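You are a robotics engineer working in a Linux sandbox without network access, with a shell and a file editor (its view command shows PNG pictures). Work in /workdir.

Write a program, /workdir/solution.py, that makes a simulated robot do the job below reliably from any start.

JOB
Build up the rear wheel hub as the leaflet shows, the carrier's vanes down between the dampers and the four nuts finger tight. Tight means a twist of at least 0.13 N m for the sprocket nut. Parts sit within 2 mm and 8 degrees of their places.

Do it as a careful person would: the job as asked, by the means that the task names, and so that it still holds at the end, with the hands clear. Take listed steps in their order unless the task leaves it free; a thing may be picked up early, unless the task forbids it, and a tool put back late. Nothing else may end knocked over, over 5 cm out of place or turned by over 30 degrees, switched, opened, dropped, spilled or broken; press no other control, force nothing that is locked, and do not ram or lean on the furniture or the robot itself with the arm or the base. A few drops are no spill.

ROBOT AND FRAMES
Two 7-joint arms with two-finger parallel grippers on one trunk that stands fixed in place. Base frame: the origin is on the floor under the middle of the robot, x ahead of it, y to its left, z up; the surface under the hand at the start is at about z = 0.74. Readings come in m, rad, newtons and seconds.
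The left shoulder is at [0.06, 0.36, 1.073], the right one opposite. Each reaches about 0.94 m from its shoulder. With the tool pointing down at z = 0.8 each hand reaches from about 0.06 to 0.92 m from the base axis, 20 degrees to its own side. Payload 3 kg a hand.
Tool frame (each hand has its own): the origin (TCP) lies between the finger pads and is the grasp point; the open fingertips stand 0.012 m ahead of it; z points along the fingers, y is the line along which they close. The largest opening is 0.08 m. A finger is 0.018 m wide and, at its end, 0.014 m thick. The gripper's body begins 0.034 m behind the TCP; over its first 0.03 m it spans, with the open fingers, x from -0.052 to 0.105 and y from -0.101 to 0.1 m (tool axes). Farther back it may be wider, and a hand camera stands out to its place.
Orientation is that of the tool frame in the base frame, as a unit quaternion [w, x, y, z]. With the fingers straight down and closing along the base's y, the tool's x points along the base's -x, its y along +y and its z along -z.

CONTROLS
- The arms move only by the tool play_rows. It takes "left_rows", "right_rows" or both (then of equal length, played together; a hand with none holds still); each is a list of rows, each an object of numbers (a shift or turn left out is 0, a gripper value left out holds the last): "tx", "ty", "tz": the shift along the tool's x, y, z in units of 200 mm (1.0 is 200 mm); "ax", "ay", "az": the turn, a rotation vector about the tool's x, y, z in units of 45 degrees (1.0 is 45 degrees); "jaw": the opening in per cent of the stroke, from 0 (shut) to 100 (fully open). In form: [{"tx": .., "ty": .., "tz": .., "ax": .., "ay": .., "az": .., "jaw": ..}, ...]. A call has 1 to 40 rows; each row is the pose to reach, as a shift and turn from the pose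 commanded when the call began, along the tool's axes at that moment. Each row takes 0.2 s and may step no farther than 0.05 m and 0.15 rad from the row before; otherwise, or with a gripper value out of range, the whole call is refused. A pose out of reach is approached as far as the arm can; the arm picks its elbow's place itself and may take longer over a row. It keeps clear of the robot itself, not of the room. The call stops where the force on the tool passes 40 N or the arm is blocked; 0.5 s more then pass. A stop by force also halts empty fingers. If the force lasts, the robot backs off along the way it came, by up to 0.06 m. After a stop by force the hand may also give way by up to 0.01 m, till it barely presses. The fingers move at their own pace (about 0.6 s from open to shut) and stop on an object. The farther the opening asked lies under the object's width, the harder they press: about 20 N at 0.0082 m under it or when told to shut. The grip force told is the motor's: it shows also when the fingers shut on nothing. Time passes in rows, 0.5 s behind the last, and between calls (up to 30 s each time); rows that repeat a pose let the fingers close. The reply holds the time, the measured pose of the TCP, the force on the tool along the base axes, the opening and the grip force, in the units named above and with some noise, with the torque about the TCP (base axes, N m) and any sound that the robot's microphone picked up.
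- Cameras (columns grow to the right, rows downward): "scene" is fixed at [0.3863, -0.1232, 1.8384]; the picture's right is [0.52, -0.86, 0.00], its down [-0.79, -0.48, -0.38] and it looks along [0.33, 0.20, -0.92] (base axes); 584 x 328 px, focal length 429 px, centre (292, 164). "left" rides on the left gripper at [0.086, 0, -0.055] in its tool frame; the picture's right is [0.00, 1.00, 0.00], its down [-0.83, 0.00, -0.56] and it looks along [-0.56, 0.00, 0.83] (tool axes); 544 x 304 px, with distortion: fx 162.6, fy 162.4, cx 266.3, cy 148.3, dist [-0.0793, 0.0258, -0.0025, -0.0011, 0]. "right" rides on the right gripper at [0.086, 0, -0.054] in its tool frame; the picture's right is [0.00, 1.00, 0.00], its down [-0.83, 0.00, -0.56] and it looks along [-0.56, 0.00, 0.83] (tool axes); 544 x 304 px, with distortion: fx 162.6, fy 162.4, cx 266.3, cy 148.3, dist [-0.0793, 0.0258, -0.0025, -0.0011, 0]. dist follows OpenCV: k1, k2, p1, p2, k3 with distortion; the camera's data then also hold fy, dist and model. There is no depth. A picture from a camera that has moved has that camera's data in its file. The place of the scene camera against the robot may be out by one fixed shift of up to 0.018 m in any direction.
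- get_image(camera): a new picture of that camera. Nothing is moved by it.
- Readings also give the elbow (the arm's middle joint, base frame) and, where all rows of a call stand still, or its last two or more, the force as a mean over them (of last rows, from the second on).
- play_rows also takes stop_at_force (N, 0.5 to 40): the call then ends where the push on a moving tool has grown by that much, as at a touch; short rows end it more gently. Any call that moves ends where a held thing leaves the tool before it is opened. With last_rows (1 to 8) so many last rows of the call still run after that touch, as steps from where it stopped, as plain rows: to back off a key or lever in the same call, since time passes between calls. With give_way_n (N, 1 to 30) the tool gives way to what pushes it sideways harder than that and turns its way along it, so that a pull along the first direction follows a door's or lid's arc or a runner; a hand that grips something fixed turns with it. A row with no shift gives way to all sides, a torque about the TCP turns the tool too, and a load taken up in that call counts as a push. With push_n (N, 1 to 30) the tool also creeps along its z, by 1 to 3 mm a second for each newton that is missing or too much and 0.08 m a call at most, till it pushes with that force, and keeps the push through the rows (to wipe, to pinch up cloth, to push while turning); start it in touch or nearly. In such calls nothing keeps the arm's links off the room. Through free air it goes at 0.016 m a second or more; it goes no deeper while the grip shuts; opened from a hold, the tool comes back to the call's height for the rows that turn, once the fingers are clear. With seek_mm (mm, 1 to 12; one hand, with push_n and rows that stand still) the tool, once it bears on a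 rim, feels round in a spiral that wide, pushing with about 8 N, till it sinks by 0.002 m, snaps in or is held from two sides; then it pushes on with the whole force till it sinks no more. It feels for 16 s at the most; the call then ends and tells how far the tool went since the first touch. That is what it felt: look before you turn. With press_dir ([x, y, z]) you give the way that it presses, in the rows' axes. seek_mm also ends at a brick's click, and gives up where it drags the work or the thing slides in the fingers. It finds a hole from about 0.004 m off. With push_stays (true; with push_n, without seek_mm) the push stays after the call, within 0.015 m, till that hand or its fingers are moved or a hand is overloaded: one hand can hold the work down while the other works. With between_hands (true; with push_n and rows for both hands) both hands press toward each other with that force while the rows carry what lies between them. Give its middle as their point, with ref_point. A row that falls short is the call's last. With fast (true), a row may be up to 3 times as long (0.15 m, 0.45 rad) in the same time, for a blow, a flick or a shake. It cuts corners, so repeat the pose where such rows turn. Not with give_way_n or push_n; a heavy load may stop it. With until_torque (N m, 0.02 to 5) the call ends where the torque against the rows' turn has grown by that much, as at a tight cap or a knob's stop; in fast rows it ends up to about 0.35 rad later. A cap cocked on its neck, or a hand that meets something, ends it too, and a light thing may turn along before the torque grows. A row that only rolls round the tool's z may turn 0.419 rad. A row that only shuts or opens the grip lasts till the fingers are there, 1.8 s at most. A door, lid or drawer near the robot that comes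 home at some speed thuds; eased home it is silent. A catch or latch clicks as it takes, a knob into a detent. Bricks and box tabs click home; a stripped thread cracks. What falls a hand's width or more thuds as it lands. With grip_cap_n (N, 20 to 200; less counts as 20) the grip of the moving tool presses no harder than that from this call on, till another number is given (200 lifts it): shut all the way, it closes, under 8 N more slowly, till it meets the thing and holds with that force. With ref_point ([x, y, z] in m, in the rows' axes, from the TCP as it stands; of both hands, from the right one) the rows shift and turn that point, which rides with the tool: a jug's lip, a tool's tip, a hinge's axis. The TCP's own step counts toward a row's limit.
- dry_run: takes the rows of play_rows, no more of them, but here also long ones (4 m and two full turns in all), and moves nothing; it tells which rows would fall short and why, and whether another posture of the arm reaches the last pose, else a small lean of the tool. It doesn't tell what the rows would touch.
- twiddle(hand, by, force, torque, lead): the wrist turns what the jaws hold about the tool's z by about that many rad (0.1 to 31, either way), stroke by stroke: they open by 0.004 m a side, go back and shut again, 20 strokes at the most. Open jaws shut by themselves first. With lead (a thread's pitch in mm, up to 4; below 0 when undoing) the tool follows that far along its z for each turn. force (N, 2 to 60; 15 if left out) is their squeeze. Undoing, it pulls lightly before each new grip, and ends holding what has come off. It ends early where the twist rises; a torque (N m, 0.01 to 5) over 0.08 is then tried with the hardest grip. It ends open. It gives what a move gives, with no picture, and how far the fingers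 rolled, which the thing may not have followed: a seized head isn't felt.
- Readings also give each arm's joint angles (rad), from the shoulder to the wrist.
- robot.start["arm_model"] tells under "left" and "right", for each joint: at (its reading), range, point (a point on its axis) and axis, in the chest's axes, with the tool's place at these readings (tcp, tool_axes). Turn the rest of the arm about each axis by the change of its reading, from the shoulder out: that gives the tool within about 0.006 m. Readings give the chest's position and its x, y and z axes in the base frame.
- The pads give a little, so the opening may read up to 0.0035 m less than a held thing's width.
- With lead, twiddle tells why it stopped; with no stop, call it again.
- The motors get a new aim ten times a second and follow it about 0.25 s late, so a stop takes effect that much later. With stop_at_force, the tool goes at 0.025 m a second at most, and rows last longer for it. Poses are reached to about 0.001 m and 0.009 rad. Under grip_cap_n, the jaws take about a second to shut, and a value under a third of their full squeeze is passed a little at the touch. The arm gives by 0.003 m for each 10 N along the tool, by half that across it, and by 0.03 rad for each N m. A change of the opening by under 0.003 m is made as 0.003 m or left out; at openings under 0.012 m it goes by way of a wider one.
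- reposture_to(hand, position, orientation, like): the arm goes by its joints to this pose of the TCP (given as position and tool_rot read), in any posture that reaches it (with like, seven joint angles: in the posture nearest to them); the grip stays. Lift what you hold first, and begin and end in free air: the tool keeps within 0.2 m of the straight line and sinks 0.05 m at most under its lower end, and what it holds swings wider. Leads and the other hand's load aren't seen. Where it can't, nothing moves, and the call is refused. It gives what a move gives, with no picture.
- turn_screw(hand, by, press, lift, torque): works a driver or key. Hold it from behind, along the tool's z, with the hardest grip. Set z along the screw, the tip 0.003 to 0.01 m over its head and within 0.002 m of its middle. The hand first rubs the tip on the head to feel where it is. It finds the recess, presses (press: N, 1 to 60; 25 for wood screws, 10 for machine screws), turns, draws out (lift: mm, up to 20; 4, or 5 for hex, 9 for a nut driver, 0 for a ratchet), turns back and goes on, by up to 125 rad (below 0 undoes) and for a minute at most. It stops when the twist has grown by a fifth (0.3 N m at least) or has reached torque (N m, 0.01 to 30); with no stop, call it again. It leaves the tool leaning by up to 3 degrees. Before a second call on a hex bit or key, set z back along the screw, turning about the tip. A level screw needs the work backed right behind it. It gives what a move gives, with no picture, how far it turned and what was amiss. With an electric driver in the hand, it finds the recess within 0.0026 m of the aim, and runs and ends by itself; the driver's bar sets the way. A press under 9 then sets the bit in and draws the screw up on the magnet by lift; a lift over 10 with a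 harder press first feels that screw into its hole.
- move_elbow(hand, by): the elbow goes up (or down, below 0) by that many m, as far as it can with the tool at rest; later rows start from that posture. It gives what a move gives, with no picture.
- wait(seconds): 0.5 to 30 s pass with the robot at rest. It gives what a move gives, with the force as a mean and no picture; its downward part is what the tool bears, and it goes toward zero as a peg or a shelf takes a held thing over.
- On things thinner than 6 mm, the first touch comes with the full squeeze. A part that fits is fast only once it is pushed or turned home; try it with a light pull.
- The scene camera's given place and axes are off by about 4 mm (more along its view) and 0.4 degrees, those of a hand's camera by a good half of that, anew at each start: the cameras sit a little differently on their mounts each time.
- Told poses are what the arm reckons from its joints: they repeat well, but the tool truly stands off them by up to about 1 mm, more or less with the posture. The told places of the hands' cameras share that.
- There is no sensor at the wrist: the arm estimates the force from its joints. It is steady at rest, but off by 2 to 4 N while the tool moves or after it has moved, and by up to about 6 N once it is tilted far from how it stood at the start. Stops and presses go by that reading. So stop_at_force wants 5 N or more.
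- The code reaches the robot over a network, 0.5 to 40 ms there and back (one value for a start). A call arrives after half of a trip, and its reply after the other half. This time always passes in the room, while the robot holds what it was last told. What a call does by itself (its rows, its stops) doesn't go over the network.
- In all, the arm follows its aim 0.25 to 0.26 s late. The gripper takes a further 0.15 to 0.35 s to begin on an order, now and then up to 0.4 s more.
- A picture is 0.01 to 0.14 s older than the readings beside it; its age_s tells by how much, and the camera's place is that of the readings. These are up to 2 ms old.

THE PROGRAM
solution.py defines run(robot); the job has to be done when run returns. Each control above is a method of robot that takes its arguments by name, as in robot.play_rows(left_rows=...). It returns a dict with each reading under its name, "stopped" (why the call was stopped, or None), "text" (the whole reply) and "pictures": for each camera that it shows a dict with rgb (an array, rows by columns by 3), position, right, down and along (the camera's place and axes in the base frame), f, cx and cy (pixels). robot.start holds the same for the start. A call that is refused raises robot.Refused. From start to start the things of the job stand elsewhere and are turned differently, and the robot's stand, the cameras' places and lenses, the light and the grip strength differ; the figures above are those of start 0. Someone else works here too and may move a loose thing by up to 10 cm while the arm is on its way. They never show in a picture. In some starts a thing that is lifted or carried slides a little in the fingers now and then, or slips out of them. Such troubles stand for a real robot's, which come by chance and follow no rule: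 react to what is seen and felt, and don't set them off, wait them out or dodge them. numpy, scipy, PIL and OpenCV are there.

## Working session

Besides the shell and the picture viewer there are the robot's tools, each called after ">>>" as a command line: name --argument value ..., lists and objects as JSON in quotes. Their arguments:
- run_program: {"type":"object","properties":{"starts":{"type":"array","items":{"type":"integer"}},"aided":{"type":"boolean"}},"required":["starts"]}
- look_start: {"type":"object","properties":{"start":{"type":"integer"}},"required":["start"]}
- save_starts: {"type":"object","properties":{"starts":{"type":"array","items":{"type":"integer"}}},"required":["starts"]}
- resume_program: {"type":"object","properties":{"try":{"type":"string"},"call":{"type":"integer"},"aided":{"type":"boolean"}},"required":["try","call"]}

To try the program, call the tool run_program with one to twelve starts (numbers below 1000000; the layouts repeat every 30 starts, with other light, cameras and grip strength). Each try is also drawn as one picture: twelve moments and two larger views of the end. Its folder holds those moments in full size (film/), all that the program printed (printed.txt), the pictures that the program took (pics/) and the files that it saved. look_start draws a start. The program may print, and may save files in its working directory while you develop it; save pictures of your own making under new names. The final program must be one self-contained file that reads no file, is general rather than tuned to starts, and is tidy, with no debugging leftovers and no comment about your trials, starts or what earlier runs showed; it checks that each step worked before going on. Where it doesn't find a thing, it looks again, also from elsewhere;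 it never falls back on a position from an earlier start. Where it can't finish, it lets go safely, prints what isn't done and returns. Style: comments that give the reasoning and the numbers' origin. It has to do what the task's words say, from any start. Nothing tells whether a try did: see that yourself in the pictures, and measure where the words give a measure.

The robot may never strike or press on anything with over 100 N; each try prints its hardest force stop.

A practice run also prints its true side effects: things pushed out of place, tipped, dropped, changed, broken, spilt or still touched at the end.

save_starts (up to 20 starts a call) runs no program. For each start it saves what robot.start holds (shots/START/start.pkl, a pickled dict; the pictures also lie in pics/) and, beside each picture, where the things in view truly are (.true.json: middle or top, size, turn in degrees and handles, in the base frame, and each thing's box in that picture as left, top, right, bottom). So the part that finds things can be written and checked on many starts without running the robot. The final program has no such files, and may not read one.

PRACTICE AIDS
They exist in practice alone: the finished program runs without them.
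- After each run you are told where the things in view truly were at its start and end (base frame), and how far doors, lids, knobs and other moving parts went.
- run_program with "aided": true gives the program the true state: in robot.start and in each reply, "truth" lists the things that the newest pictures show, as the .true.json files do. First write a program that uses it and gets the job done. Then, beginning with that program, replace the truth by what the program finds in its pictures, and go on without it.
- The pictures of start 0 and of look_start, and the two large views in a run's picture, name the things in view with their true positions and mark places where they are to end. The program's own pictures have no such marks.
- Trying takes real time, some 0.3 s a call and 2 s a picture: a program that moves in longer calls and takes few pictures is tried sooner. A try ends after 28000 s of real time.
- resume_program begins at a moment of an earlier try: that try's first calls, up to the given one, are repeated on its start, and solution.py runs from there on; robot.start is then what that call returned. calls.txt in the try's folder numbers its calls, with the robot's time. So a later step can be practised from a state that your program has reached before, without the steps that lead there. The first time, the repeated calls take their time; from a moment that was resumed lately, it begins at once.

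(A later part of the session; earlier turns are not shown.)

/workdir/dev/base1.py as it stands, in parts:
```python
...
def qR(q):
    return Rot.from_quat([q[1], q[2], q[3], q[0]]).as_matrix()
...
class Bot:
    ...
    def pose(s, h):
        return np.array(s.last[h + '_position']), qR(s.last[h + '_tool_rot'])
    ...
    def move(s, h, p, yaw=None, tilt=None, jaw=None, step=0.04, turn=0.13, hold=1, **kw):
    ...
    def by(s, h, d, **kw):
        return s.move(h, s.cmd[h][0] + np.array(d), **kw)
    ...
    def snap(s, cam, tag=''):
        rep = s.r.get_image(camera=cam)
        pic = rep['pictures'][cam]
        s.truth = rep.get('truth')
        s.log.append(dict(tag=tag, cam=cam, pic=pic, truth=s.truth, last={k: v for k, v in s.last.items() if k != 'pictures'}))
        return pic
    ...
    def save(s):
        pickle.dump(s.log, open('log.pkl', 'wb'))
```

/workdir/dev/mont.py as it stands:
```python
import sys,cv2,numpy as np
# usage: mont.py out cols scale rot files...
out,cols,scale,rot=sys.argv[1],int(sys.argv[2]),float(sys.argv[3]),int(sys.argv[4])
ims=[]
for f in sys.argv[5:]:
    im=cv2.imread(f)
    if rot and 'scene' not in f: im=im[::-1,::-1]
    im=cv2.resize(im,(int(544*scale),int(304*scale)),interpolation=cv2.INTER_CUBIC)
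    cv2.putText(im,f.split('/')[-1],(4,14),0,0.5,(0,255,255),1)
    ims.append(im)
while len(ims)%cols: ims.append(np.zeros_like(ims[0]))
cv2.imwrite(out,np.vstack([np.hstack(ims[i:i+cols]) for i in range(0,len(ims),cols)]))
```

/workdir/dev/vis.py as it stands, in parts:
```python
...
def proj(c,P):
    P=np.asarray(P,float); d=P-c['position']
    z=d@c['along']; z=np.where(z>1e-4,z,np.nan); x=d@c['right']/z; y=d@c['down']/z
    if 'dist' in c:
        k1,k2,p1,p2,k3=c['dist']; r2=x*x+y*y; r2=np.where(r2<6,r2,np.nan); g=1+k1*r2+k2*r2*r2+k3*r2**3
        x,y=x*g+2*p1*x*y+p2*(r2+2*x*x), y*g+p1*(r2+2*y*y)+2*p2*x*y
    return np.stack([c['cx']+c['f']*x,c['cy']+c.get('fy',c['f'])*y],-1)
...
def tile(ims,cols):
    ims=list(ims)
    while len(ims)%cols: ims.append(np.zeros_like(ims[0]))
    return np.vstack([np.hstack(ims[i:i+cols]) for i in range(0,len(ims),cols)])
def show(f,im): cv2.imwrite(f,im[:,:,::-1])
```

View /workdir/tmp/m0.png

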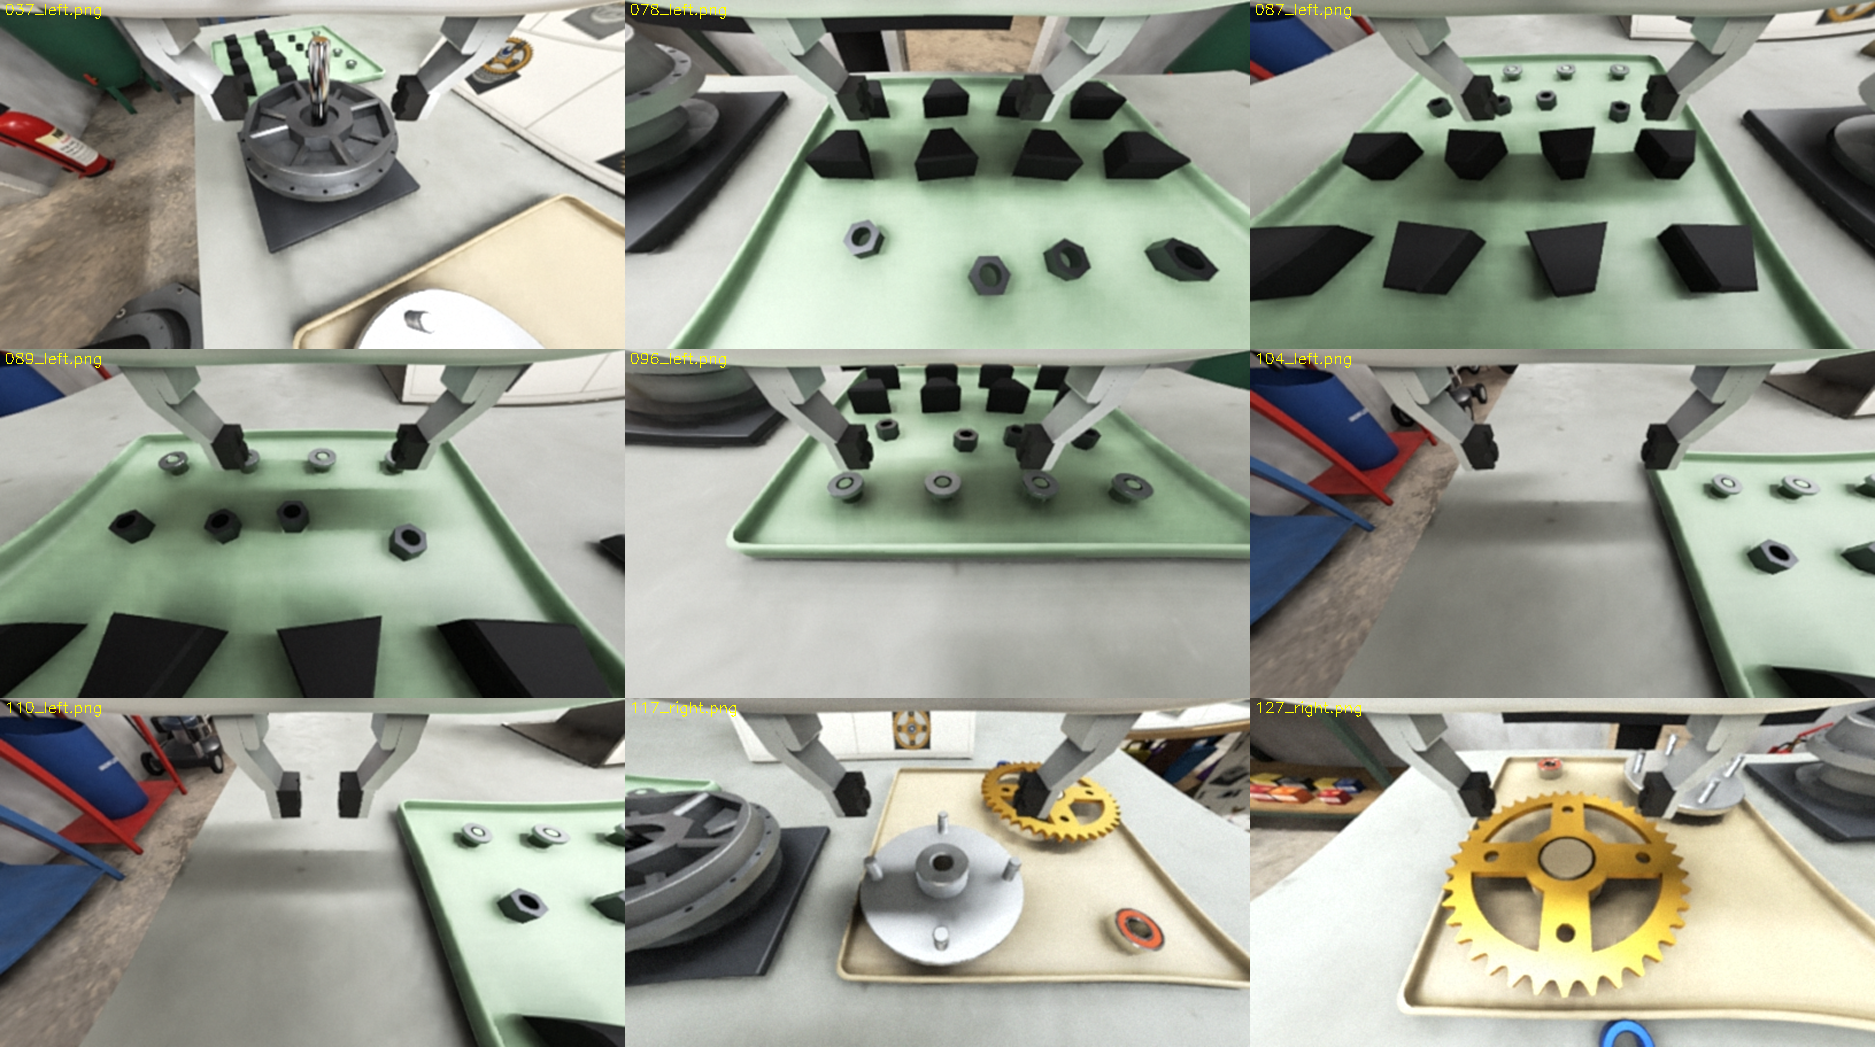

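```bash
cd /workdir; cut -c1-200 runs/008_start0/printed.txt | head -70; python -c "
import pickle
d=pickle.load(open('shots/0/start.pkl','rb'))
print(d['arm_model']); print([k for k in d])"
```

```text
mv l [0.6311 0.0612 0.8948] err [-2.9 -1.4 -3.2] [ 0.007  0.006 -0.003] F [0.5, -1.0, 0.1] op 0.014 0.0 None q7 0.899 t 36.0
mv l [0.63  0.063 0.9  ] err [-1.1 -0.3 -2.4] [-0.002  0.006 -0.004] F [1.2, -0.4, 0.8] op 0.0799 0.0 None q7 0.539 t 37.3
mv l [0.659  0.0122 0.86  ] err [-0.6 -0.5 -0.7] [ 0.001 -0.002  0.   ] F [0.4, -0.3, 0.3] op 0.0799 0.2 None q7 1.677 t 40.3
[0.576, 0.691, -0.056, 1.62, 0.047, 0.831, 1.677] [5.76, -0.698]
mv l [0.6292 0.042  0.86  ] err [0.4 0.1 0.2] [-0.002  0.002 -0.   ] F [0.0, -1.3, -0.4] op 0.0799 0.2 None q7 0.941 t 42.8
[0.429, 0.581, 0.086, 1.812, -0.065, 0.75, 0.941] [5.061, -1.745]
mv l [0.6292 0.084  0.86  ] err [-0.4 -0.2 -0.2] [-0.003 -0.004 -0.002] F [1.0, -0.6, -1.0] op 0.0799 0.0 None q7 0.169 t 45.9
[0.244, 0.541, 0.218, 1.901, -0.173, 0.712, 0.169] [4.363, -2.618]
mv l [0.659  0.1138 0.86  ] err [-0.3 -0.4  0.4] [ 0.003 -0.002 -0.001] F [-1.3, -1.2, 0.4] op 0.0799 0.0 None q7 -0.607 t 48.2
[0.075, 0.599, 0.344, 1.827, -0.284, 0.761, -0.607] [3.491, -3.316]
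mv l [0.701  0.1138 0.86  ] err [-0.   0.6 -0.1] [-0.004 -0.001  0.006] F [-0.4, 0.3, 1.4] op 0.0799 0.2 None q7 -1.361 t 50.6
[-0.03, 0.737, 0.468, 1.637, -0.403, 0.864, -1.361] [2.618, -4.014]
mv l [0.7308 0.084  0.86  ] err [ 0.7 -0.3 -0.3] [0.003 0.007 0.002] F [1.1, -0.9, -0.1] op 0.0799 0.1 None q7 -2.089 t 53.0
[-0.035, 0.899, 0.576, 1.401, -0.531, 1.005, -2.089] [1.745, -4.712]
mv l [0.7308 0.042  0.86  ] err [-0.5 -0.1 -0.3] [ 0.003 -0.007 -0.004] F [-0.2, -1.1, -0.4] op 0.0799 0.0 None q7 -2.78 t 55.4
[-0.033, 0.997, 0.702, 1.304, -0.672, 1.073, -2.78] [0.873, -5.411]
mv l [0.701  0.0122 0.86  ] err [-0.2 -0.1 -0.1] [-0.004  0.001  0.003] F [0.6, 0.7, 0.4] op 0.0799 0.1 None q7 -3.454 t 57.7
[-0.073, 1.011, 0.817, 1.372, -0.768, 1.084, -3.454] [0.175, -6.109]
mv l [0.7011 0.0121 0.8599] err [-0.3  0.  -0.1] [-0.  0.  0.] F [0.6, 0.7, 0.4] op 0.0799 0.0 None q7 -3.454 t 58.7
mv l [0.7014 0.0121 0.8599] err [-0.6  0.   0. ] [-0.001 -0.002  0.   ] F [0.6, 0.8, 0.4] op 0.0799 0.0 None q7 -3.454 t 59.6
mv l [0.7017 0.0121 0.8599] err [ 0.3 -0.1  0.4] [-0.001 -0.002  0.   ] F [0.3, 0.5, 0.3] op 0.0799 0.1 None q7 -3.456 t 60.5
mv l [0.702  0.0121 0.8599] err [ 0.  -0.1  0.5] [-0.001 -0.002  0.   ] F [0.2, 0.5, 0.3] op 0.0799 0.0 None q7 -3.456 t 61.4
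mv l [0.7017 0.0121 0.8599] err [ 0.3 -0.1  0.4] [-0.001 -0.002  0.   ] F [0.3, 0.5, 0.3] op 0.0799 0.1 None q7 -3.456 t 62.4
mv l [0.7014 0.0121 0.8599] err [ 0.6 -0.1  0.4] [-0.001 -0.002  0.   ] F [0.3, 0.5, 0.3] op 0.0799 0.0 None q7 -3.456 t 63.3
mv l [0.7011 0.0121 0.8599] err [ 0.9 -0.1  0.5] [-0.001 -0.002  0.   ] F [0.4, 0.5, 0.3] op 0.0799 0.2 None q7 -3.456 t 64.2
mv l [0.7008 0.0121 0.8599] err [ 0.5 -0.7  0.4] [-0.001 -0.002  0.   ] F [0.5, 0.6, 0.6] op 0.0799 0.2 None q7 -3.454 t 65.2
mv l [0.7008 0.0126 0.8599] err [-0.2 -0.4  0.4] [-0.001 -0.002  0.   ] F [0.8, 0.6, 0.4] op 0.0799 0.1 None q7 -3.454 t 66.1
mv l [0.7008 0.0131 0.8599] err [ 0.8 -0.4  0.5] [-0.002  0.001 -0.   ] F [0.8, 0.2, 0.1] op 0.0799 0.1 None q7 -3.456 t 67.0
mv l [0.7008 0.0136 0.8599] err [ 0.3 -0.   0.4] [-0.001 -0.002  0.   ] F [1.3, 0.4, 0.1] op 0.0799 0.0 None q7 -3.454 t 67.9
mv l [0.7008 0.0131 0.8599] err [0.3 0.6 0.3] [-0.002  0.001 -0.   ] F [1.2, 0.4, 0.1] op 0.0799 0.0 None q7 -3.454 t 68.8
mv l [0.7008 0.0126 0.8599] err [0.6 0.4 0.3] [-0.  0.  0.] F [1.4, 0.3, 0.5] op 0.0799 0.1 None q7 -3.456 t 69.8
mv l [0.7008 0.0121 0.8599] err [-0.2  0.2  0.3] [-0.001 -0.002  0.   ] F [1.3, 0.1, 0.1] op 0.0799 0.0 None q7 -3.452 t 70.7
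mv l [0.7008 0.0121 0.8599] err [-0.2  0.2  0.2] [-0.001 -0.002  0.   ] F [1.2, 0.1, 0.1] op 0.0799 0.0 None q7 -3.452 t 71.6
mv l [0.7008 0.0121 0.8599] err [-0.2  0.2  0.3] [-0.001 -0.002  0.   ] F [1.2, 0.2, 0.2] op 0.0799 0.0 None q7 -3.452 t 72.5
mv l [0.7008 0.0121 0.8599] err [-0.2  0.2  0.3] [-0.001 -0.002  0.   ] F [1.1, 0.1, 0.2] op 0.0799 0.0 None q7 -3.452 t 73.5
mv l [0.7008 0.0121 0.9099] err [ 0.1 -0.4  0.3] [-0.001 -0.002  0.   ] F [-1.0, -0.8, -0.9] op 0.0799 0.0 None q7 -3.471 t 74.6
mv l [0.695 0.311 0.8  ] err [ 0.6 -0.4  1.2] [-0.002  0.    -0.002] F [-0.3, 1.1, -0.2] op 0.0799 0.1 None q7 -2.674 t 77.5
mv l [0.695 0.311 0.8  ] err [0.1 0.7 0.3] [ 0.003  0.003 -0.004] F [0.2, -1.1, -1.4] op 0.0799 0.0 None q7 -1.972 t 79.9
mv l [0.695 0.311 0.8  ] err [ 0.1 -0.4 -0.2] [0.003 0.    0.006] F [0.7, -1.2, -0.3] op 0.0799 0.0 None q7 -1.271 t 82.3
mv l [0.695 0.311 0.8  ] err [-0.3  0.4  0.1] [-0.004 -0.    -0.   ] F [0.9, -0.2, -0.6] op 0.0799 0.1 None q7 -0.595 t 84.4
mv l [0.695 0.311 0.8  ] err [-0.1 -0.6 -0.1] [ 0.002 -0.004 -0.004] F [1.3, -0.1, 1.5] op 0.0799 0.1 None q7 0.093 t 86.8
mv l [0.785 0.315 0.79 ] err [-0.3  0.7 -0.5] [0.002 0.004 0.002] F [0.4, 0.2, -0.8] op 0.0799 0.1 None q7 0.075 t 88.3
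mv l [0.785 0.315 0.79 ] err [ 0.5 -0.6  0.1] [-0.001  0.004  0.003] F [0.3, 0.0, 0.1] op 0.0799 0.0 None q7 -1.34 t 91.9
mv l [0.785 0.315 0.79 ] err [-0.1  0.6  0. ] [ 0.002 -0.008 -0.004] F [-0.4, -2.6, 0.4] op 0.0799 0.1 None q7 -2.772 t 95.5
mv l [0.825 0.315 0.78 ] err [-0.3  0.1  0.2] [-0.004 -0.002 -0.002] F [0.4, -1.9, -0.3] op 0.0799 0.1 None q7 -2.845 t 96.8
mv l [0.825 0.315 0.78 ] err [ 0.3 -0.1  0. ] [0.003 0.008 0.007] F [-0.3, -0.3, -0.4] op 0.0799 0.1 None q7 -1.365 t 100.4
mv l [0.8253 0.3149 0.83  ] err [-0.1 -0.1 -0.6] [ 0.    -0.003 -0.001] F [0.5, 0.3, -0.9] op 0.0799 0.1 None q7 -1.367 t 101.6
mv l [0.8  0.56 0.8 ] err [ 0.2  0.  -0.2] [-0.004 -0.004 -0.008] F [0.5, -0.6, 0.0] op 0.0799 0.0 None q7 -0.26 t 105.1
mv l [0.8002 0.56   0.7998] err [ 0.1 -0.1  0. ] [-0.    -0.002  0.008] F [0.5, -0.7, 0.4] op 0.0799 0.1 None q7 -0.251 t 105.8
mv l [0.8002 0.56   0.7998] err [ 0.1 -0.1  0. ] [-0.    -0.002  0.008] F [0.5, -0.8, 0.3] op 0.0599 0.0 None q7 -0.251 t 107.0
mv l [0.8002 0.56   0.7998] err [ 0.  -0.1  0. ] [-0.    -0.002  0.008] F [0.4, -0.8, 0.3] op 0.04 0.0 None q7 -0.251 t 108.0
mv l [0.8002 0.56   0.7998] err [ 0.1 -0.1  0. ] [-0.    -0.002  0.008] F [0.5, -0.8, 0.3] op 0.02 0.0 None q7 -0.251 t 109.1
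mv l [0.8002 0.56   0.7998] err [ 0.1 -0.1  0. ] [-0.    -0.002  0.008] F [0.4, -0.8, 0.3] op 0.0 16.0 None q7 -0.251 t 110.3
mv l [0.6  0.45 0.95] err [ 0.9 -2.  -0.6] [ 0.002 -0.004  0.002] F [-1.5, 0.5, 0.3] op 0.0794 0.1 None q7 -0.141 t 112.5
mv r [ 0.676 -0.152  0.9  ] err [ 0.   0.3 -0.1] [0. 0. 0.] F [-1.2, -1.9, 1.4] op 0.0799 0.1 None q7 0.332 t 114.7
mv r [ 0.676 -0.152  0.845] err [0.3 0.  0.1] [0. 0. 0.] F [-0.4, -3.6, 1.3] op 0.0799 0.1 None q7 0.333 t 116.1
mv r [ 0.676 -0.152  0.845] err [ 0.1 -0.5  0.7] [0.002 0.001 0.002] F [-1.7, -0.3, -0.4] op 0.0799 0.0 None q7 -0.377 t 118.4
mv r [ 0.676 -0.152  0.845] err [-0.2 -0.2 -0.6] [-0.004 -0.001 -0.003] F [-1.1, -2.1, 1.4] op 0.0799 0.0 None q7 -1.07 t 120.8
mv r [ 0.676 -0.152  0.845] err [ 0.2  0.  -0.2] [0.002 0.002 0.   ] F [0.7, -0.7, 1.8] op 0.0799 0.0 None q7 -2.496 t 124.4
mv r [ 0.805 -0.284  0.82 ] err [-0.9 -0.1 -0.1] [0.002 0.002 0.   ] F [-1.8, -0.6, 1.4] op 0.0799 0.1 None q7 -2.801 t 126.3
mv r [ 0.805 -0.284  0.82 ] err [0.2 0.7 0.6] [-0.001 -0.002  0.001] F [-1.7, -0.3, 1.5] op 0.0799 0.3 None q7 -2.073 t 128.7
mv r [ 0.805 -0.284  0.82 ] err [ 0.6 -0.3 -0.1] [-0.    -0.003 -0.001] F [-1.6, -0.2, -0.8] op 0.0799 0.1 None q7 -1.347 t 131.1
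mv r [ 0.805 -0.284  0.82 ] err [0.  0.1 0. ] [ 0.003  0.003 -0.001] F [-0.2, -2.4, -1.5] op 0.0799 0.1 None q7 -0.628 t 133.4
mv r [ 0.635 -0.308  0.785] err [-0.4 -0.1 -0.6] [ 0.    -0.002  0.002] F [1.1, -3.0, 0.9] op 0.0799 0.0 None q7 0.065 t 135.8
mv r [ 0.635 -0.308  0.785] err [ 0.6 -0.3  0.3] [ 0.     0.003 -0.001] F [-1.1, 0.0, -1.1] op 0.0799 0.1 None q7 -1.264 t 139.3
mv r [ 0.635 -0.308  0.785] err [-0.5 -0.1  0. ] [-0.002 -0.006 -0.   ] F [-0.7, -1.8, 1.4] op 0.0799 0.0 None q7 -1.929 t 141.7
mv r [ 0.66  -0.29   0.775] err [ 0.3  0.  -0.4] [-0.001 -0.     0.   ] F [0.6, -0.6, -0.6] op 0.0799 0.2 None q7 -1.658 t 144.1
mv r [ 0.68  -0.3    0.775] err [0.1 0.4 0.4] [-0.003 -0.001  0.004] F [-2.4, -2.6, -0.5] op 0.0799 0.1 None q7 -0.374 t 147.6
mv r [ 0.6801 -0.2996  0.8554] err [-0.2 -1.1 -0.6] [ 0. -0. -0.] F [-1.8, -0.7, 1.1] op 0.0799 0.1 None q7 -0.293 t 148.8
mv r [ 0.9   -0.254  0.83 ] err [-0.4 -0.9 -1. ] [-0.001 -0.001 -0.006] F [-1.4, -0.4, -1.2] op 0.0799 0.0 None q7 -0.024 t 150.9
{'left': {'at': [-0.10472, -0.48817, 0.0192, 2.485, 0.01065, 1.14633, -0.09303], 'range': [[-2.86234, 2.86234], [-1.72788, 1.72788], [-2.86234, 2.86234], [0.10472, 3.03687], [-2.86234, 2.86234], [-0.57596, 3.12414], [-3.64774, 2.07694]], 'point': [[0.06, 0.36, 0.0], [0.06, 0.36, 0.0], [-0.0874, 0.3445, 0.2791], [-0.0148, 0.3505, 0.3178], [0.3674, 0.3849, 0.2342], [0.3674, 0.3849, 0.2342], [0.4549, 0.3929, 0.127]], 'axis': [[0.0, 0.0, -1.0], [-0.1045, 0.9945, 0.0], [0.4665, 0.049, -0.8832], [-0.0875, 0.9961, 0.009], [-0.9068, -0.0834, 0.4133], [-0.0919, 0.9958, -0.0007], [0.0016, 0.0009, 1.0]], 'slides': [False, False, False, False, False, False, False], 'tcp': [0.4547, 0.3928, 0.027], 'tool_axes': [[-1.0, 0.0009, 0.0016], [0.0009, 1.0, -0.0009], [-0.0016, -0.0009, -1.0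]]}, 'right': {'at': [0.37385, 0.15394, 0.0857, 1.68075, -0.01361, 1.3076, 0.46251], 'range': [[-2.86234, 2.86234], [-1.72788, 1.72788], [-2.86234, 2.86234], [0.10472, 3.03687], [-2.86234, 2.86234], [-0.57596, 3.12414], [-3.64774, 2.07694]], 'point': [[0.06, -0.36, 0.0], [0.06, -0.36, 0.0], [0.1051, -0.3423, 0.3123], [0.1782, -0.3061, 0.2997], [0.5298, -0.1322, 0.2794], [0.5298, -0.1322, 0.2794], [0.6085, -0.093, 0.1724]], 'axis': [[0.0, 0.0, 1.0], [-0.3652, 0.9309, 0.0], [0.1428, 0.056, 0.9882], [-0.4426, 0.8966, 0.0131], [0.8643, 0.4304, -0.2603], [-0.4458, 0.8951, 0.0], [-0.0001, 0.0, -1.0]], 'slides': [False, False, False, False, False, False, False], 'tcp': [0.6085, -0.093, 0.0724], 'tool_axes': [[-1.0, 0.0005, 0.0001], [0.0005, 1.0, 0.0], [-0.0001, 0.0, -1.0]]}}
['stopped', 'text', 'clock', 'left_position', 'left_tool_rot', 'left_force', 'left_wrist_torque', 'left_opening', 'left_grasp_force', 'left_joint angles', 'left_elbow', 'right_position', 'right_tool_rot', 'right_force', 'right_wrist_torque', 'right_opening', 'right_grasp_force', 'right_joint angles', 'right_elbow', 'chest position', 'chest axes', 'pictures', 'arm_model']
```

```bash
cd /workdir; cut -c1-330 runs/007_start0/printed.txt | head -50; ls runs/008_start0/film
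```

```text
mv r [ 0.5 -0.3  1. ] err [-0.4 -0.1 -0.2] [ 0.002  0.    -0.002] F [-1.4, -0.9, 1.0] op 0.0799 0.1 None q7 0.152 t 2.2
mv l [0.7  0.1  0.95] err [ 0.   0.8 -0.1] [ 0.     0.002 -0.002] F [-0.7, -0.7, -0.2] op 0.0799 0.1 None q7 0.469 t 5.2
mv l [0.787  0.0577 0.845 ] err [ 0.7  1.7 -0.1] [0.002 0.002 0.003] F [-0.8, -2.0, 1.4] op 0.0159 0.1 None q7 0.684 t 7.5
mv l [0.787  0.0577 0.807 ] err [0.7 1.5 1. ] [0.002 0.002 0.003] F [2.3, -1.3, 1.1] op 0.0159 0.1 None q7 0.696 t 9.8
mv l [0.787  0.0577 0.807 ] err [ 1.  -0.2  0.5] [0.    0.002 0.003] F [1.6, -4.5, 1.8] op 0.007 20.1 None q7 0.696 t 11.0
mv l [0.784  0.0577 0.807 ] err [ 4.  -0.2  0.5] [-0.001 -0.002  0.003] F [13.7, -7.0, 0.0] op 0.0073 19.6 None q7 0.7 t 12.1
mv l [0.781  0.0577 0.807 ] err [5.  0.  0.7] [-0.001 -0.006 -0.001] F [16.3, -7.0, -0.1] op 0.007 19.7 None q7 0.703 t 13.2
mv l [0.778  0.0577 0.807 ] err [4.5 1.  0.9] [-0.001 -0.004 -0.001] F [14.6, -6.3, 0.5] op 0.0073 19.9 None q7 0.707 t 14.3
mv l [0.775  0.0577 0.807 ] err [5.3 1.3 0.7] [-0.001 -0.008 -0.001] F [15.8, -5.7, 0.0] op 0.0073 19.9 None q7 0.712 t 15.5
mv l [0.772  0.0577 0.807 ] err [6.  1.8 0.9] [-0.001 -0.006 -0.001] F [16.4, -6.2, 0.6] op 0.0073 19.9 None q7 0.714 t 16.6
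mv l [0.769  0.0577 0.807 ] err [6.3 2.2 1. ] [-0.001 -0.002 -0.001] F [17.0, -5.0, 0.4] op 0.0073 20.0 None q7 0.716 t 17.7
mv l [0.766  0.0577 0.807 ] err [6.7 2.5 1.3] [ 0.001 -0.004  0.001] F [16.4, -2.7, 0.1] op 0.0073 19.9 None q7 0.724 t 18.8
mv l [0.763  0.0577 0.807 ] err [5.8 3.  1.6] [ 0.    -0.004  0.003] F [16.1, -2.6, -0.2] op 0.0073 20.1 None q7 0.73 t 20.0
mv l [0.76   0.0577 0.807 ] err [6.8 3.1 1.6] [ 0.    -0.004  0.003] F [17.8, -1.4, 0.0] op 0.007 20.1 None q7 0.735 t 21.1
mv l [0.757  0.0577 0.807 ] err [6.7 3.2 2. ] [ 0.    -0.004  0.003] F [18.3, -1.8, 0.4] op 0.007 19.8 None q7 0.742 t 22.2
mv l [0.754  0.0577 0.807 ] err [7.3 3.2 2. ] [ 0.001 -0.006  0.003] F [19.3, -1.6, 0.7] op 0.0073 19.5 None q7 0.745 t 23.3
mv l [0.751  0.0577 0.807 ] err [6.4 3.5 2.2] [-0.002 -0.006  0.005] F [16.0, -1.1, 1.2] op 0.0073 20.1 None q7 0.752 t 24.5
[{'name': 'rear wheel hub', 'centre': [0.806, 0.063, 0.803], 'size': [0.16, 0.16, 0.126], 'yaw': -89.0, 'tilt': 0, 'foot_top_z': [0.74, 0.866]}]
mv l [0.621  0.0577 0.807 ] err [9.4 3.5 5.6] [-0.004 -0.01   0.006] F [22.8, 0.2, 7.3] op 0.0073 20.2 None q7 0.99 t 30.6
[{'name': 'rear wheel hub', 'centre': [0.68, 0.063, 0.803], 'size': [0.16, 0.16, 0.126], 'yaw': -89.0, 'tilt': 0, 'foot_top_z': [0.74, 0.866]}]
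mv l [0.625  0.0577 0.807 ] err [5.4 3.4 5.6] [-0.004 -0.008  0.004] F [11.4, 2.2, 9.5] op 0.007 19.7 None q7 0.986 t 31.8
mv l [0.625  0.0577 0.807 ] err [6.6 3.6 6.2] [-0.006 -0.008  0.004] F [4.3, -1.6, 0.3] op 0.0132 0.0 None q7 0.983 t 33.7
mv l [0.625  0.0577 0.847 ] err [  5.9   3.7 -32. ] [-0.004 -0.008  0.006] F [3.5, -0.3, 2.4] op 0.014 0.1 stopped in row 1 (left hand): the force on the tool changed by as much as was asked; the commanded pose now lies on the row's line, as far along as the tool got q7 0.979 t 34.8
   EXTRA ["stopped in row 1 (left hand): the force on the tool changed by as much as was asked; the commanded pose now lies on the row's line, as far along as the tool got"]
[{'name': 'rear wheel hub', 'centre': [0.68, 0.063, 0.803], 'size': [0.16, 0.16, 0.126], 'yaw': -89.0, 'tilt': 0, 'foot_top_z': [0.74, 0.866]}]
00_0s.png
01_11s.png
02_31s.png
03_43s.png
04_55s.png
05_66s.png
06_84s.png
07_100s.png
08_112s.png
09_126s.png
10_151s.png
11_160s.png
```

```bash
cd /workdir; python - <<'E'
import pickle,sys,numpy as np
sys.path.insert(0,'dev')
from vis import *
log=pickle.load(open('runs/008_start0/log.pkl','rb'))
print({k:v for k,v in log[0]['pic'].items() if k!='rgb'})
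for h in('left','right'):
    A=[];b=[];Ms=[]
    for e in log:
        if e['cam']!=h: continue
        c=e['pic'];R=qR(e['last'][h+'_tool_rot']);p=np.array(e['last'][h+'_position'])
        C=np.stack([c['right'],c['down'],c['along']],1);Ms.append(R.T@C)
        A.append(np.hstack([C,np.eye(3)]));b.append(p-c['position'])
    x=np.linalg.lstsq(np.vstack(A),np.concatenate(b),rcond=None)[0]
    print(h,x*1000,np.abs(np.vstack(A)@x-np.concatenate(b)).reshape(-1,3).max(0)*1000,np.std(np.vstack(A)@x-np.concatenate(b))*1000)
    print(np.mean(Ms,0).round(4),np.std(Ms,0).round(4))
E
cat dev/base1.py > solution.py; cat >> solution.py <<'E'
def run(robot):
    b = Bot(robot)
    try:
        body(b, robot)
    finally:
        b.save()
def sync(b, h): b.cmd[h] = b.pose(h)
def body(b, robot):
    H = np.array([0.68, 0.063, 0])
    b.move('left', [0.68, 0.063, 0.88], 0, 0, jaw=0.08, hold=2); sync(b, 'left')
    b.move('right', [0.68, -0.13, 0.90], math.pi/2, 0.5, hold=2); b.snap('right', 'hand')
    b.move('left', [0.68, 0.063, 0.88], -math.pi/2, 0, jaw=0.04, hold=2); sync(b, 'left')
    b.snap('right', 'hand')
    b.move('right', [0.6, -0.4, 0.95], 0, 0)
    b.move('left', [0.68, 0.063, 0.88], 0, 0, jaw=0.08, hold=2); sync(b, 'left')
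    for dx, w in ((0, .035), (20, .035), (30, .035), (40, .035), (50, .035), (-20, .035), (-44, .035)):
        print('probe', dx)
        b.move('left', [0.68 - dx / 1000, 0.063, 0.85], 0, 0, jaw=w, hold=2); sync(b, 'left')
        r = b.move('left', [0.68 - dx / 1000, 0.063, 0.812], 0, 0, stop_at_force=7, step=0.004)
        print('   z', r['left_position'])
        b.by('left', [0, 0, 0.03]); sync(b, 'left')
    b.move('left', [0.68 - 0.063, 0.063, 0.84], 0, 0, jaw=0, hold=2); sync(b, 'left')
    r = b.move('left', [0.68 - 0.063, 0.063, 0.80], 0, 0, stop_at_force=7, step=0.004)
    print('   z', r['left_position'], r['text'])
    b.by('left', [0, 0, 0.06]); sync(b, 'left')
E
```

```text
{'position': array([ 0.6255, -0.0675,  0.913 ]), 'right': array([-9.236e-01,  3.831e-01, -5.000e-04]), 'down': array([0.316 , 0.7624, 0.5647]), 'along': array([ 0.2168,  0.5215, -0.8253]), 'f': 162.6, 'cx': 266.3, 'cy': 148.3, 'fy': 162.4, 'dist': array([-0.0793,  0.0258, -0.0025, -0.0011,  0.    ]), 'model': 'radial', 'age_s': 0.086}
left [ 5.26403743e-02  3.63329599e+01  9.87041507e+01  2.75525270e-01
 -1.13706781e-01  7.65592907e+00] [0.22035519 0.2887046  0.4125896 ] 0.1468534915185383
[[ 4.000e-04 -8.272e-01 -5.619e-01]
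 [ 1.000e+00  1.000e-04  6.000e-04]
 [-5.000e-04 -5.619e-01  8.272e-01]] [[0.0007 0.0008 0.0012]
 [0.     0.0012 0.0018]
 [0.0021 0.0012 0.0008]]
right [ 3.90563076e-02  3.97492673e+01  9.37560554e+01 -2.53791695e-01
 -7.75895648e-01 -3.90841920e-01] [0.22127715 0.30005396 0.33233101] 0.15892378882347294
[[-2.000e-04 -8.266e-01 -5.627e-01]
 [ 1.000e+00 -6.000e-04  5.000e-04]
 [-8.000e-04 -5.628e-01  8.266e-01]] [[0.0004 0.0009 0.0013]
 [0.     0.0011 0.0012]
 [0.0016 0.0013 0.0009]]
```

>>> resume_program --try "008_start0" --call 130 --aided true

```text
start 0: the program ran to its end; ended at 211 s after 31 calls; force stops 0; side effects: none; picture: runs/009_start0/film.png
truly, at the start (base frame, m): rear wheel hub middle [0.833, 0.059, 0.803], turned -89.0 degrees; wheel bearing middle [0.635, -0.308, 0.751], turned -4.0 degrees; rubber damper middle [0.627, 0.447, 0.756], turned 0.0 degrees; rubber damper middle [0.627, 0.379, 0.756], turned -6.0 degrees; rubber damper middle [0.627, 0.311, 0.756], turned 7.0 degrees; rubber damper middle [0.627, 0.243, 0.756], turned -2.0 degrees; rubber damper middle [0.695, 0.447, 0.756], turned 0.0 degrees; rubber damper middle [0.695, 0.379, 0.756], turned -6.0 degrees; rubber damper middle [0.695, 0.311, 0.756], turned 7.0 degrees; rubber damper middle [0.695, 0.243, 0.756], turned -2.0 degrees; sprocket carrier middle [0.676, -0.152, 0.767], turned -90.0 degrees; gold sprocket middle [0.805, -0.284, 0.767], turned -90.0 degrees; steel washer middle [0.825, 0.435, 0.753], turned -90.0 degrees; steel washer middle [0.825, 0.375, 0.753], turned -90.0 degrees; steel washer middle [0.825, 0.315, 0.753], turned -90.0 degrees; steel washer middle [0.825, 0.255, 0.753], turned -90.0 degrees
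truly, at the end (base frame, m): rear wheel hub middle [0.68, 0.063, 0.803], turned -89.0 degrees; wheel bearing middle [0.635, -0.308, 0.751], turned -4.0 degrees; rubber damper middle [0.627, 0.447, 0.756], turned 0.0 degrees; rubber damper middle [0.627, 0.379, 0.756], turned -6.0 degrees; rubber damper middle [0.627, 0.311, 0.756], turned 7.0 degrees; rubber damper middle [0.627, 0.243, 0.756], turned -2.0 degrees; rubber damper middle [0.695, 0.447, 0.756], turned 0.0 degrees; rubber damper middle [0.695, 0.379, 0.756], turned -6.0 degrees; rubber damper middle [0.695, 0.311, 0.756], turned 7.0 degrees; rubber damper middle [0.695, 0.243, 0.756], turned -2.0 degrees; sprocket carrier middle [0.676, -0.152, 0.767], turned -90.0 degrees; gold sprocket middle [0.805, -0.284, 0.767], turned -90.0 degrees; steel washer middle [0.825, 0.435, 0.753], turned -90.0 degrees; steel washer middle [0.825, 0.375, 0.753], turned -90.0 degrees; steel washer middle [0.825, 0.315, 0.753], turned -90.0 degrees; steel washer middle [0.825, 0.255, 0.753], turned -90.0 degrees
   0. ] [-0.01  -0.006  0.   ] F [-0.1, 0.6, -0.8] op 0.0351 0.1 None q7 0.529 t 201.6
probe -44
mv l [0.724 0.063 0.85 ] err [0.1 0.3 0.1] [ 0.004  0.004 -0.004] F [-0.4, 0.2, -0.3] op 0.0351 0.0 None q7 0.504 t 202.7
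mv l [0.724 0.063 0.812] err [ 0.8 -0.4  6.5] [ 0.002  0.004 -0.004] F [-0.9, -1.3, 1.0] op 0.0351 0.1 stopped in row 11 (left hand): the force on the tool changed by as much as was asked; the commanded pose now lies on the row's line, as far along as the tool got q7 0.508 t 205.4
   EXTRA ["stopped in row 11 (left hand): the force on the tool changed by as much as was asked; the commanded pose now lies on the row's line, as far along as the tool got"]
   z [0.7248, 0.0626, 0.8185]
mv l [0.7248 0.0626 0.8485] err [0.2 0.  0.1] [ 0.  0. -0.] F [-0.6, -0.1, 0.0] op 0.0351 0.0 None q7 0.504 t 206.3
mv l [0.617 0.063 0.84 ] err [-0.8  0.6 -0.9] [ 0.    -0.004 -0.004] F [0.7, -0.1, 0.8] op 0.0 14.4 None q7 0.597 t 207.8
mv l [0.617 0.063 0.8  ] err [ 0.  -0.2 18.9] [-0.    -0.002 -0.004] F [-0.2, 0.0, 0.7] op 0.0 14.8 stopped in row 8 (left hand): the force on the tool changed by as much as was asked; the commanded pose now lies on the row's line, as far along as the tool got q7 0.602 t 209.9
   EXTRA ["stopped in row 8 (left hand): the force on the tool changed by as much as was asked; the commanded pose now lies on the row's line, as far along as the tool got"]
   z [0.617, 0.0628, 0.8189] clock: 209.9
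left_position: [0.617, 0.0628, 0.8189]
left_tool_rot: [0.001, 0.002, 1.0, 0.0]
left_force: [-0.2, 0.0, 0.7]
left_wrist_torque: [0.27, 0.05, -0.1]
left_opening: 0.0
left_grasp_force: 14.8
left_joint angles: [0.314, 0.618, 0.182, 1.894, -0.178, 0.644, 0.602]
left_elbow: [0.293, 0.269, 1.2828]
right_position: [0.6003, -0.3999, 0.9505]
right_tool_rot: [-0.001, -0.002, 1.0, 0.001]
right_force: [-1.8, -1.5, 1.8]
right_wrist_torque: [0.07, -0.35, -0.07]
right_opening: 0.0799
right_grasp_force: 0.0
right_joint angles: [0.487, 0.169, -0.565, 2.224, 0.129, 0.782, -0.168]
right_elbow: [0.188, -0.3419, 1.3732]
left joints allow a turn about the tool's z of: [4.712, -2.094]
chest position: [0.0001, 0.0002, 1.0729]
chest axes: [[1.0, 0.0, 0.0], [0.0, 1.0, 0.0], [0.0, 0.0, 1.0]]
stopped in row 8 (left hand): the force on the tool changed by as much as was asked; the commanded pose now lies on the row's line, as far along as the tool got
mv l [0.617  0.0628 0.8789] err [ 0.6  0.  -0.5] [-0.    -0.002  0.01 ] F [-1.2, -1.4, 0.0] op 0.0 14.7 None q7 0.588 t 211.0
```

```bash
cd /workdir; grep -E "probe|   z" runs/009_start0/printed.txt | cut -c1-60; python dev/mont.py tmp/m0.png 2 1.7 1 runs/009_start0/pics/*right.png
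```

```text
probe 0
   z [0.6808, 0.0629, 0.8311]
probe 20
   z [0.6605, 0.0644, 0.8313]
probe 30
   z [0.6504, 0.0633, 0.8203]
probe 40
   z [0.6404, 0.0623, 0.8201]
probe 50
   z [0.6306, 0.0632, 0.8204]
probe -20
   z [0.7006, 0.0627, 0.8298]
probe -44
   z [0.7248, 0.0626, 0.8185]
   z [0.617, 0.0628, 0.8189] clock: 209.9
```

View /workdir/tmp/m0.png

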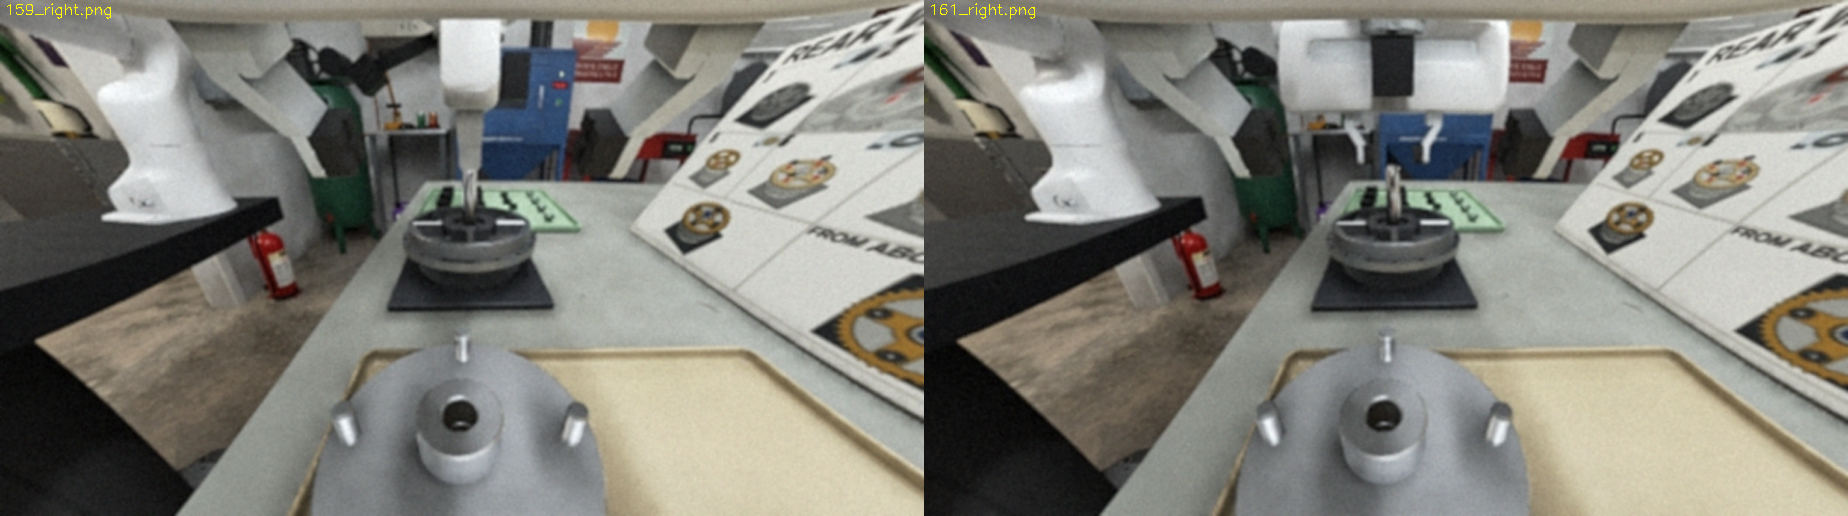

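```bash
cd /workdir; time python dev/geo_hub.py; time python dev/geo2.py; python - <<'E'
import pickle,sys,numpy as np,cv2
sys.path.insert(0,'dev')
from vis import *
log=pickle.load(open('runs/008_start0/log.pkl','rb'))
def crop(i,P,half,s):
    c=log[i]['pic'];u,v=proj(c,np.array(P))
    M=np.float32([[-s,0,u*s+half*s],[0,-s,v*s+half*s]])
    return cv2.warpAffine(c['rgb'],M,(int(2*half*s),int(2*half*s)),flags=cv2.INTER_LANCZOS4)
ims=[crop(18,[0.8,0.60,0.80],25,12),crop(20,[0.8,0.58,0.80],25,12),crop(34,[0.676,-0.152,0.765],100,3),crop(31,[.635,-.308,.755],30,10),crop(35,[0.805,-0.284,0.765],120,2.5),crop(37,[0.912,-0.254,0.747],30,10)]
ims[0]=np.clip(ims[0].astype(float)**0.6*12,0,255).astype(np.uint8);ims[1]=np.clip(ims[1].astype(float)**0.6*12,0,255).astype(np.uint8)
show('tmp/b.png',tile(ims,3))
E
```

```text
{'ain': np.float64(29.71), 'aout': np.float64(58.25), 'w': np.float64(5.03), 'rb': np.float64(17.43), 'rrim': np.float64(66.67), 'rf': np.float64(74.41), 'zf': np.float64(-15.06), 'half': np.float64(80.34), 'zp': np.float64(-59.57), 'wl': np.float64(4.97), 'zl': np.float64(-8.89), 'zfl': np.float64(-14.67), 'zb': np.float64(-6.78), 'l0': 33, 'l1': 60} 0.16381543948249824
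yaw   67 pos [-0.36 -1.69  2.53] rot mrad [-2.2  2.1  4.2] in tool [-1.7  -0.31  2.53] [1.1 2.8 4.2]
yaw   22 pos [-1.62 -1.8   2.25] rot mrad [-2.1  6.   1.7] in tool [-2.18 -1.04  2.25] [0.4 6.3 1.7]
yaw  -23 pos [-2.29 -1.14  1.97] rot mrad [1.4 7.1 4.6] in tool [-1.67 -1.93  1.97] [-1.4  7.1  4.6]
yaw  -67 pos [-2.38 -0.38  2.01] rot mrad [5.1 7.8 0.2] in tool [-0.56 -2.34  2.01] [-5.2  7.7  0.2]
yaw -112 pos [-1.82  0.4   2.43] rot mrad [6.2 1.5 5.2] in tool [ 0.31 -1.84  2.43] [-3.8  5.2  5.2]
yaw -157 pos [-0.74  0.27  2.62] rot mrad [ 7.3 -1.4  1.7] in tool [ 0.58 -0.54  2.62] [-6.2  4.1  1.7]
yaw  157 pos [-0.05  0.02  2.83] rot mrad [ 1.9 -1.8  4.1] in tool [0.05 0.   2.83] [-2.5  0.9  4.1]
yaw  113 pos [-0.03 -1.06  2.74] rot mrad [-2.8 -1.1  2.7] in tool [-0.97  0.44  2.74] [0.1 3.  2.7]
[0.76314611 0.37409491 0.755     ]
[0.77005827 0.33158721 0.755     ]
[0.75174462 0.26458052 0.755     ]
{'L': 27.74, 'wi': 16.03, 'wo': 39.21, 'h': 22.71, 'cz': 2.49, 'ci': 1.92, 'co': 2.32, 'cs': 2.12, 'af': 16.97, 'nh': 10.81, 'nr': 5.05, 'wr': 10.76, 'wb': 5.48, 'wh': 3.0} med 0.119
damper [694.12 310.44 745.98] 6.96
damper [694.21 378.74 746.29] -6.1
damper [694.09 241.98 745.93] -1.66
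damper [625.88 310.51 746.18] 7.22
washer [824.28 314.17 752.24] 0.01
washer [824.36 374.35 752.29] 0.01
washer [824.24 253.72 752.08] -0.01
nut [762.09 374.45 744.88] 19.9
nut [769.07 332.31 744.83] -0.4
nut [751.03 266.04 744.76] -9.21
mount [ 0.34 -1.03  1.15 -3.53  3.59 -1.53] view shifts [[-0.06, -0.31, -0.02], [0.0, 0.16, -0.02], [-0.1, 0.06, -0.13], [0.14, 0.02, 0.09], [0.02, 0.08, 0.08], [0.03, -0.1, 0.09], [0.06, -0.06, 0.13], [-0.04, 0.19, 0.07], [0.08, -0.07, -0.19], [-0.13, 0.04, -0.11]]
real	0m24.183s
user	0m27.700s
sys	0m0.466s

real	0m32.365s
user	0m35.670s
sys	0m0.220s
```

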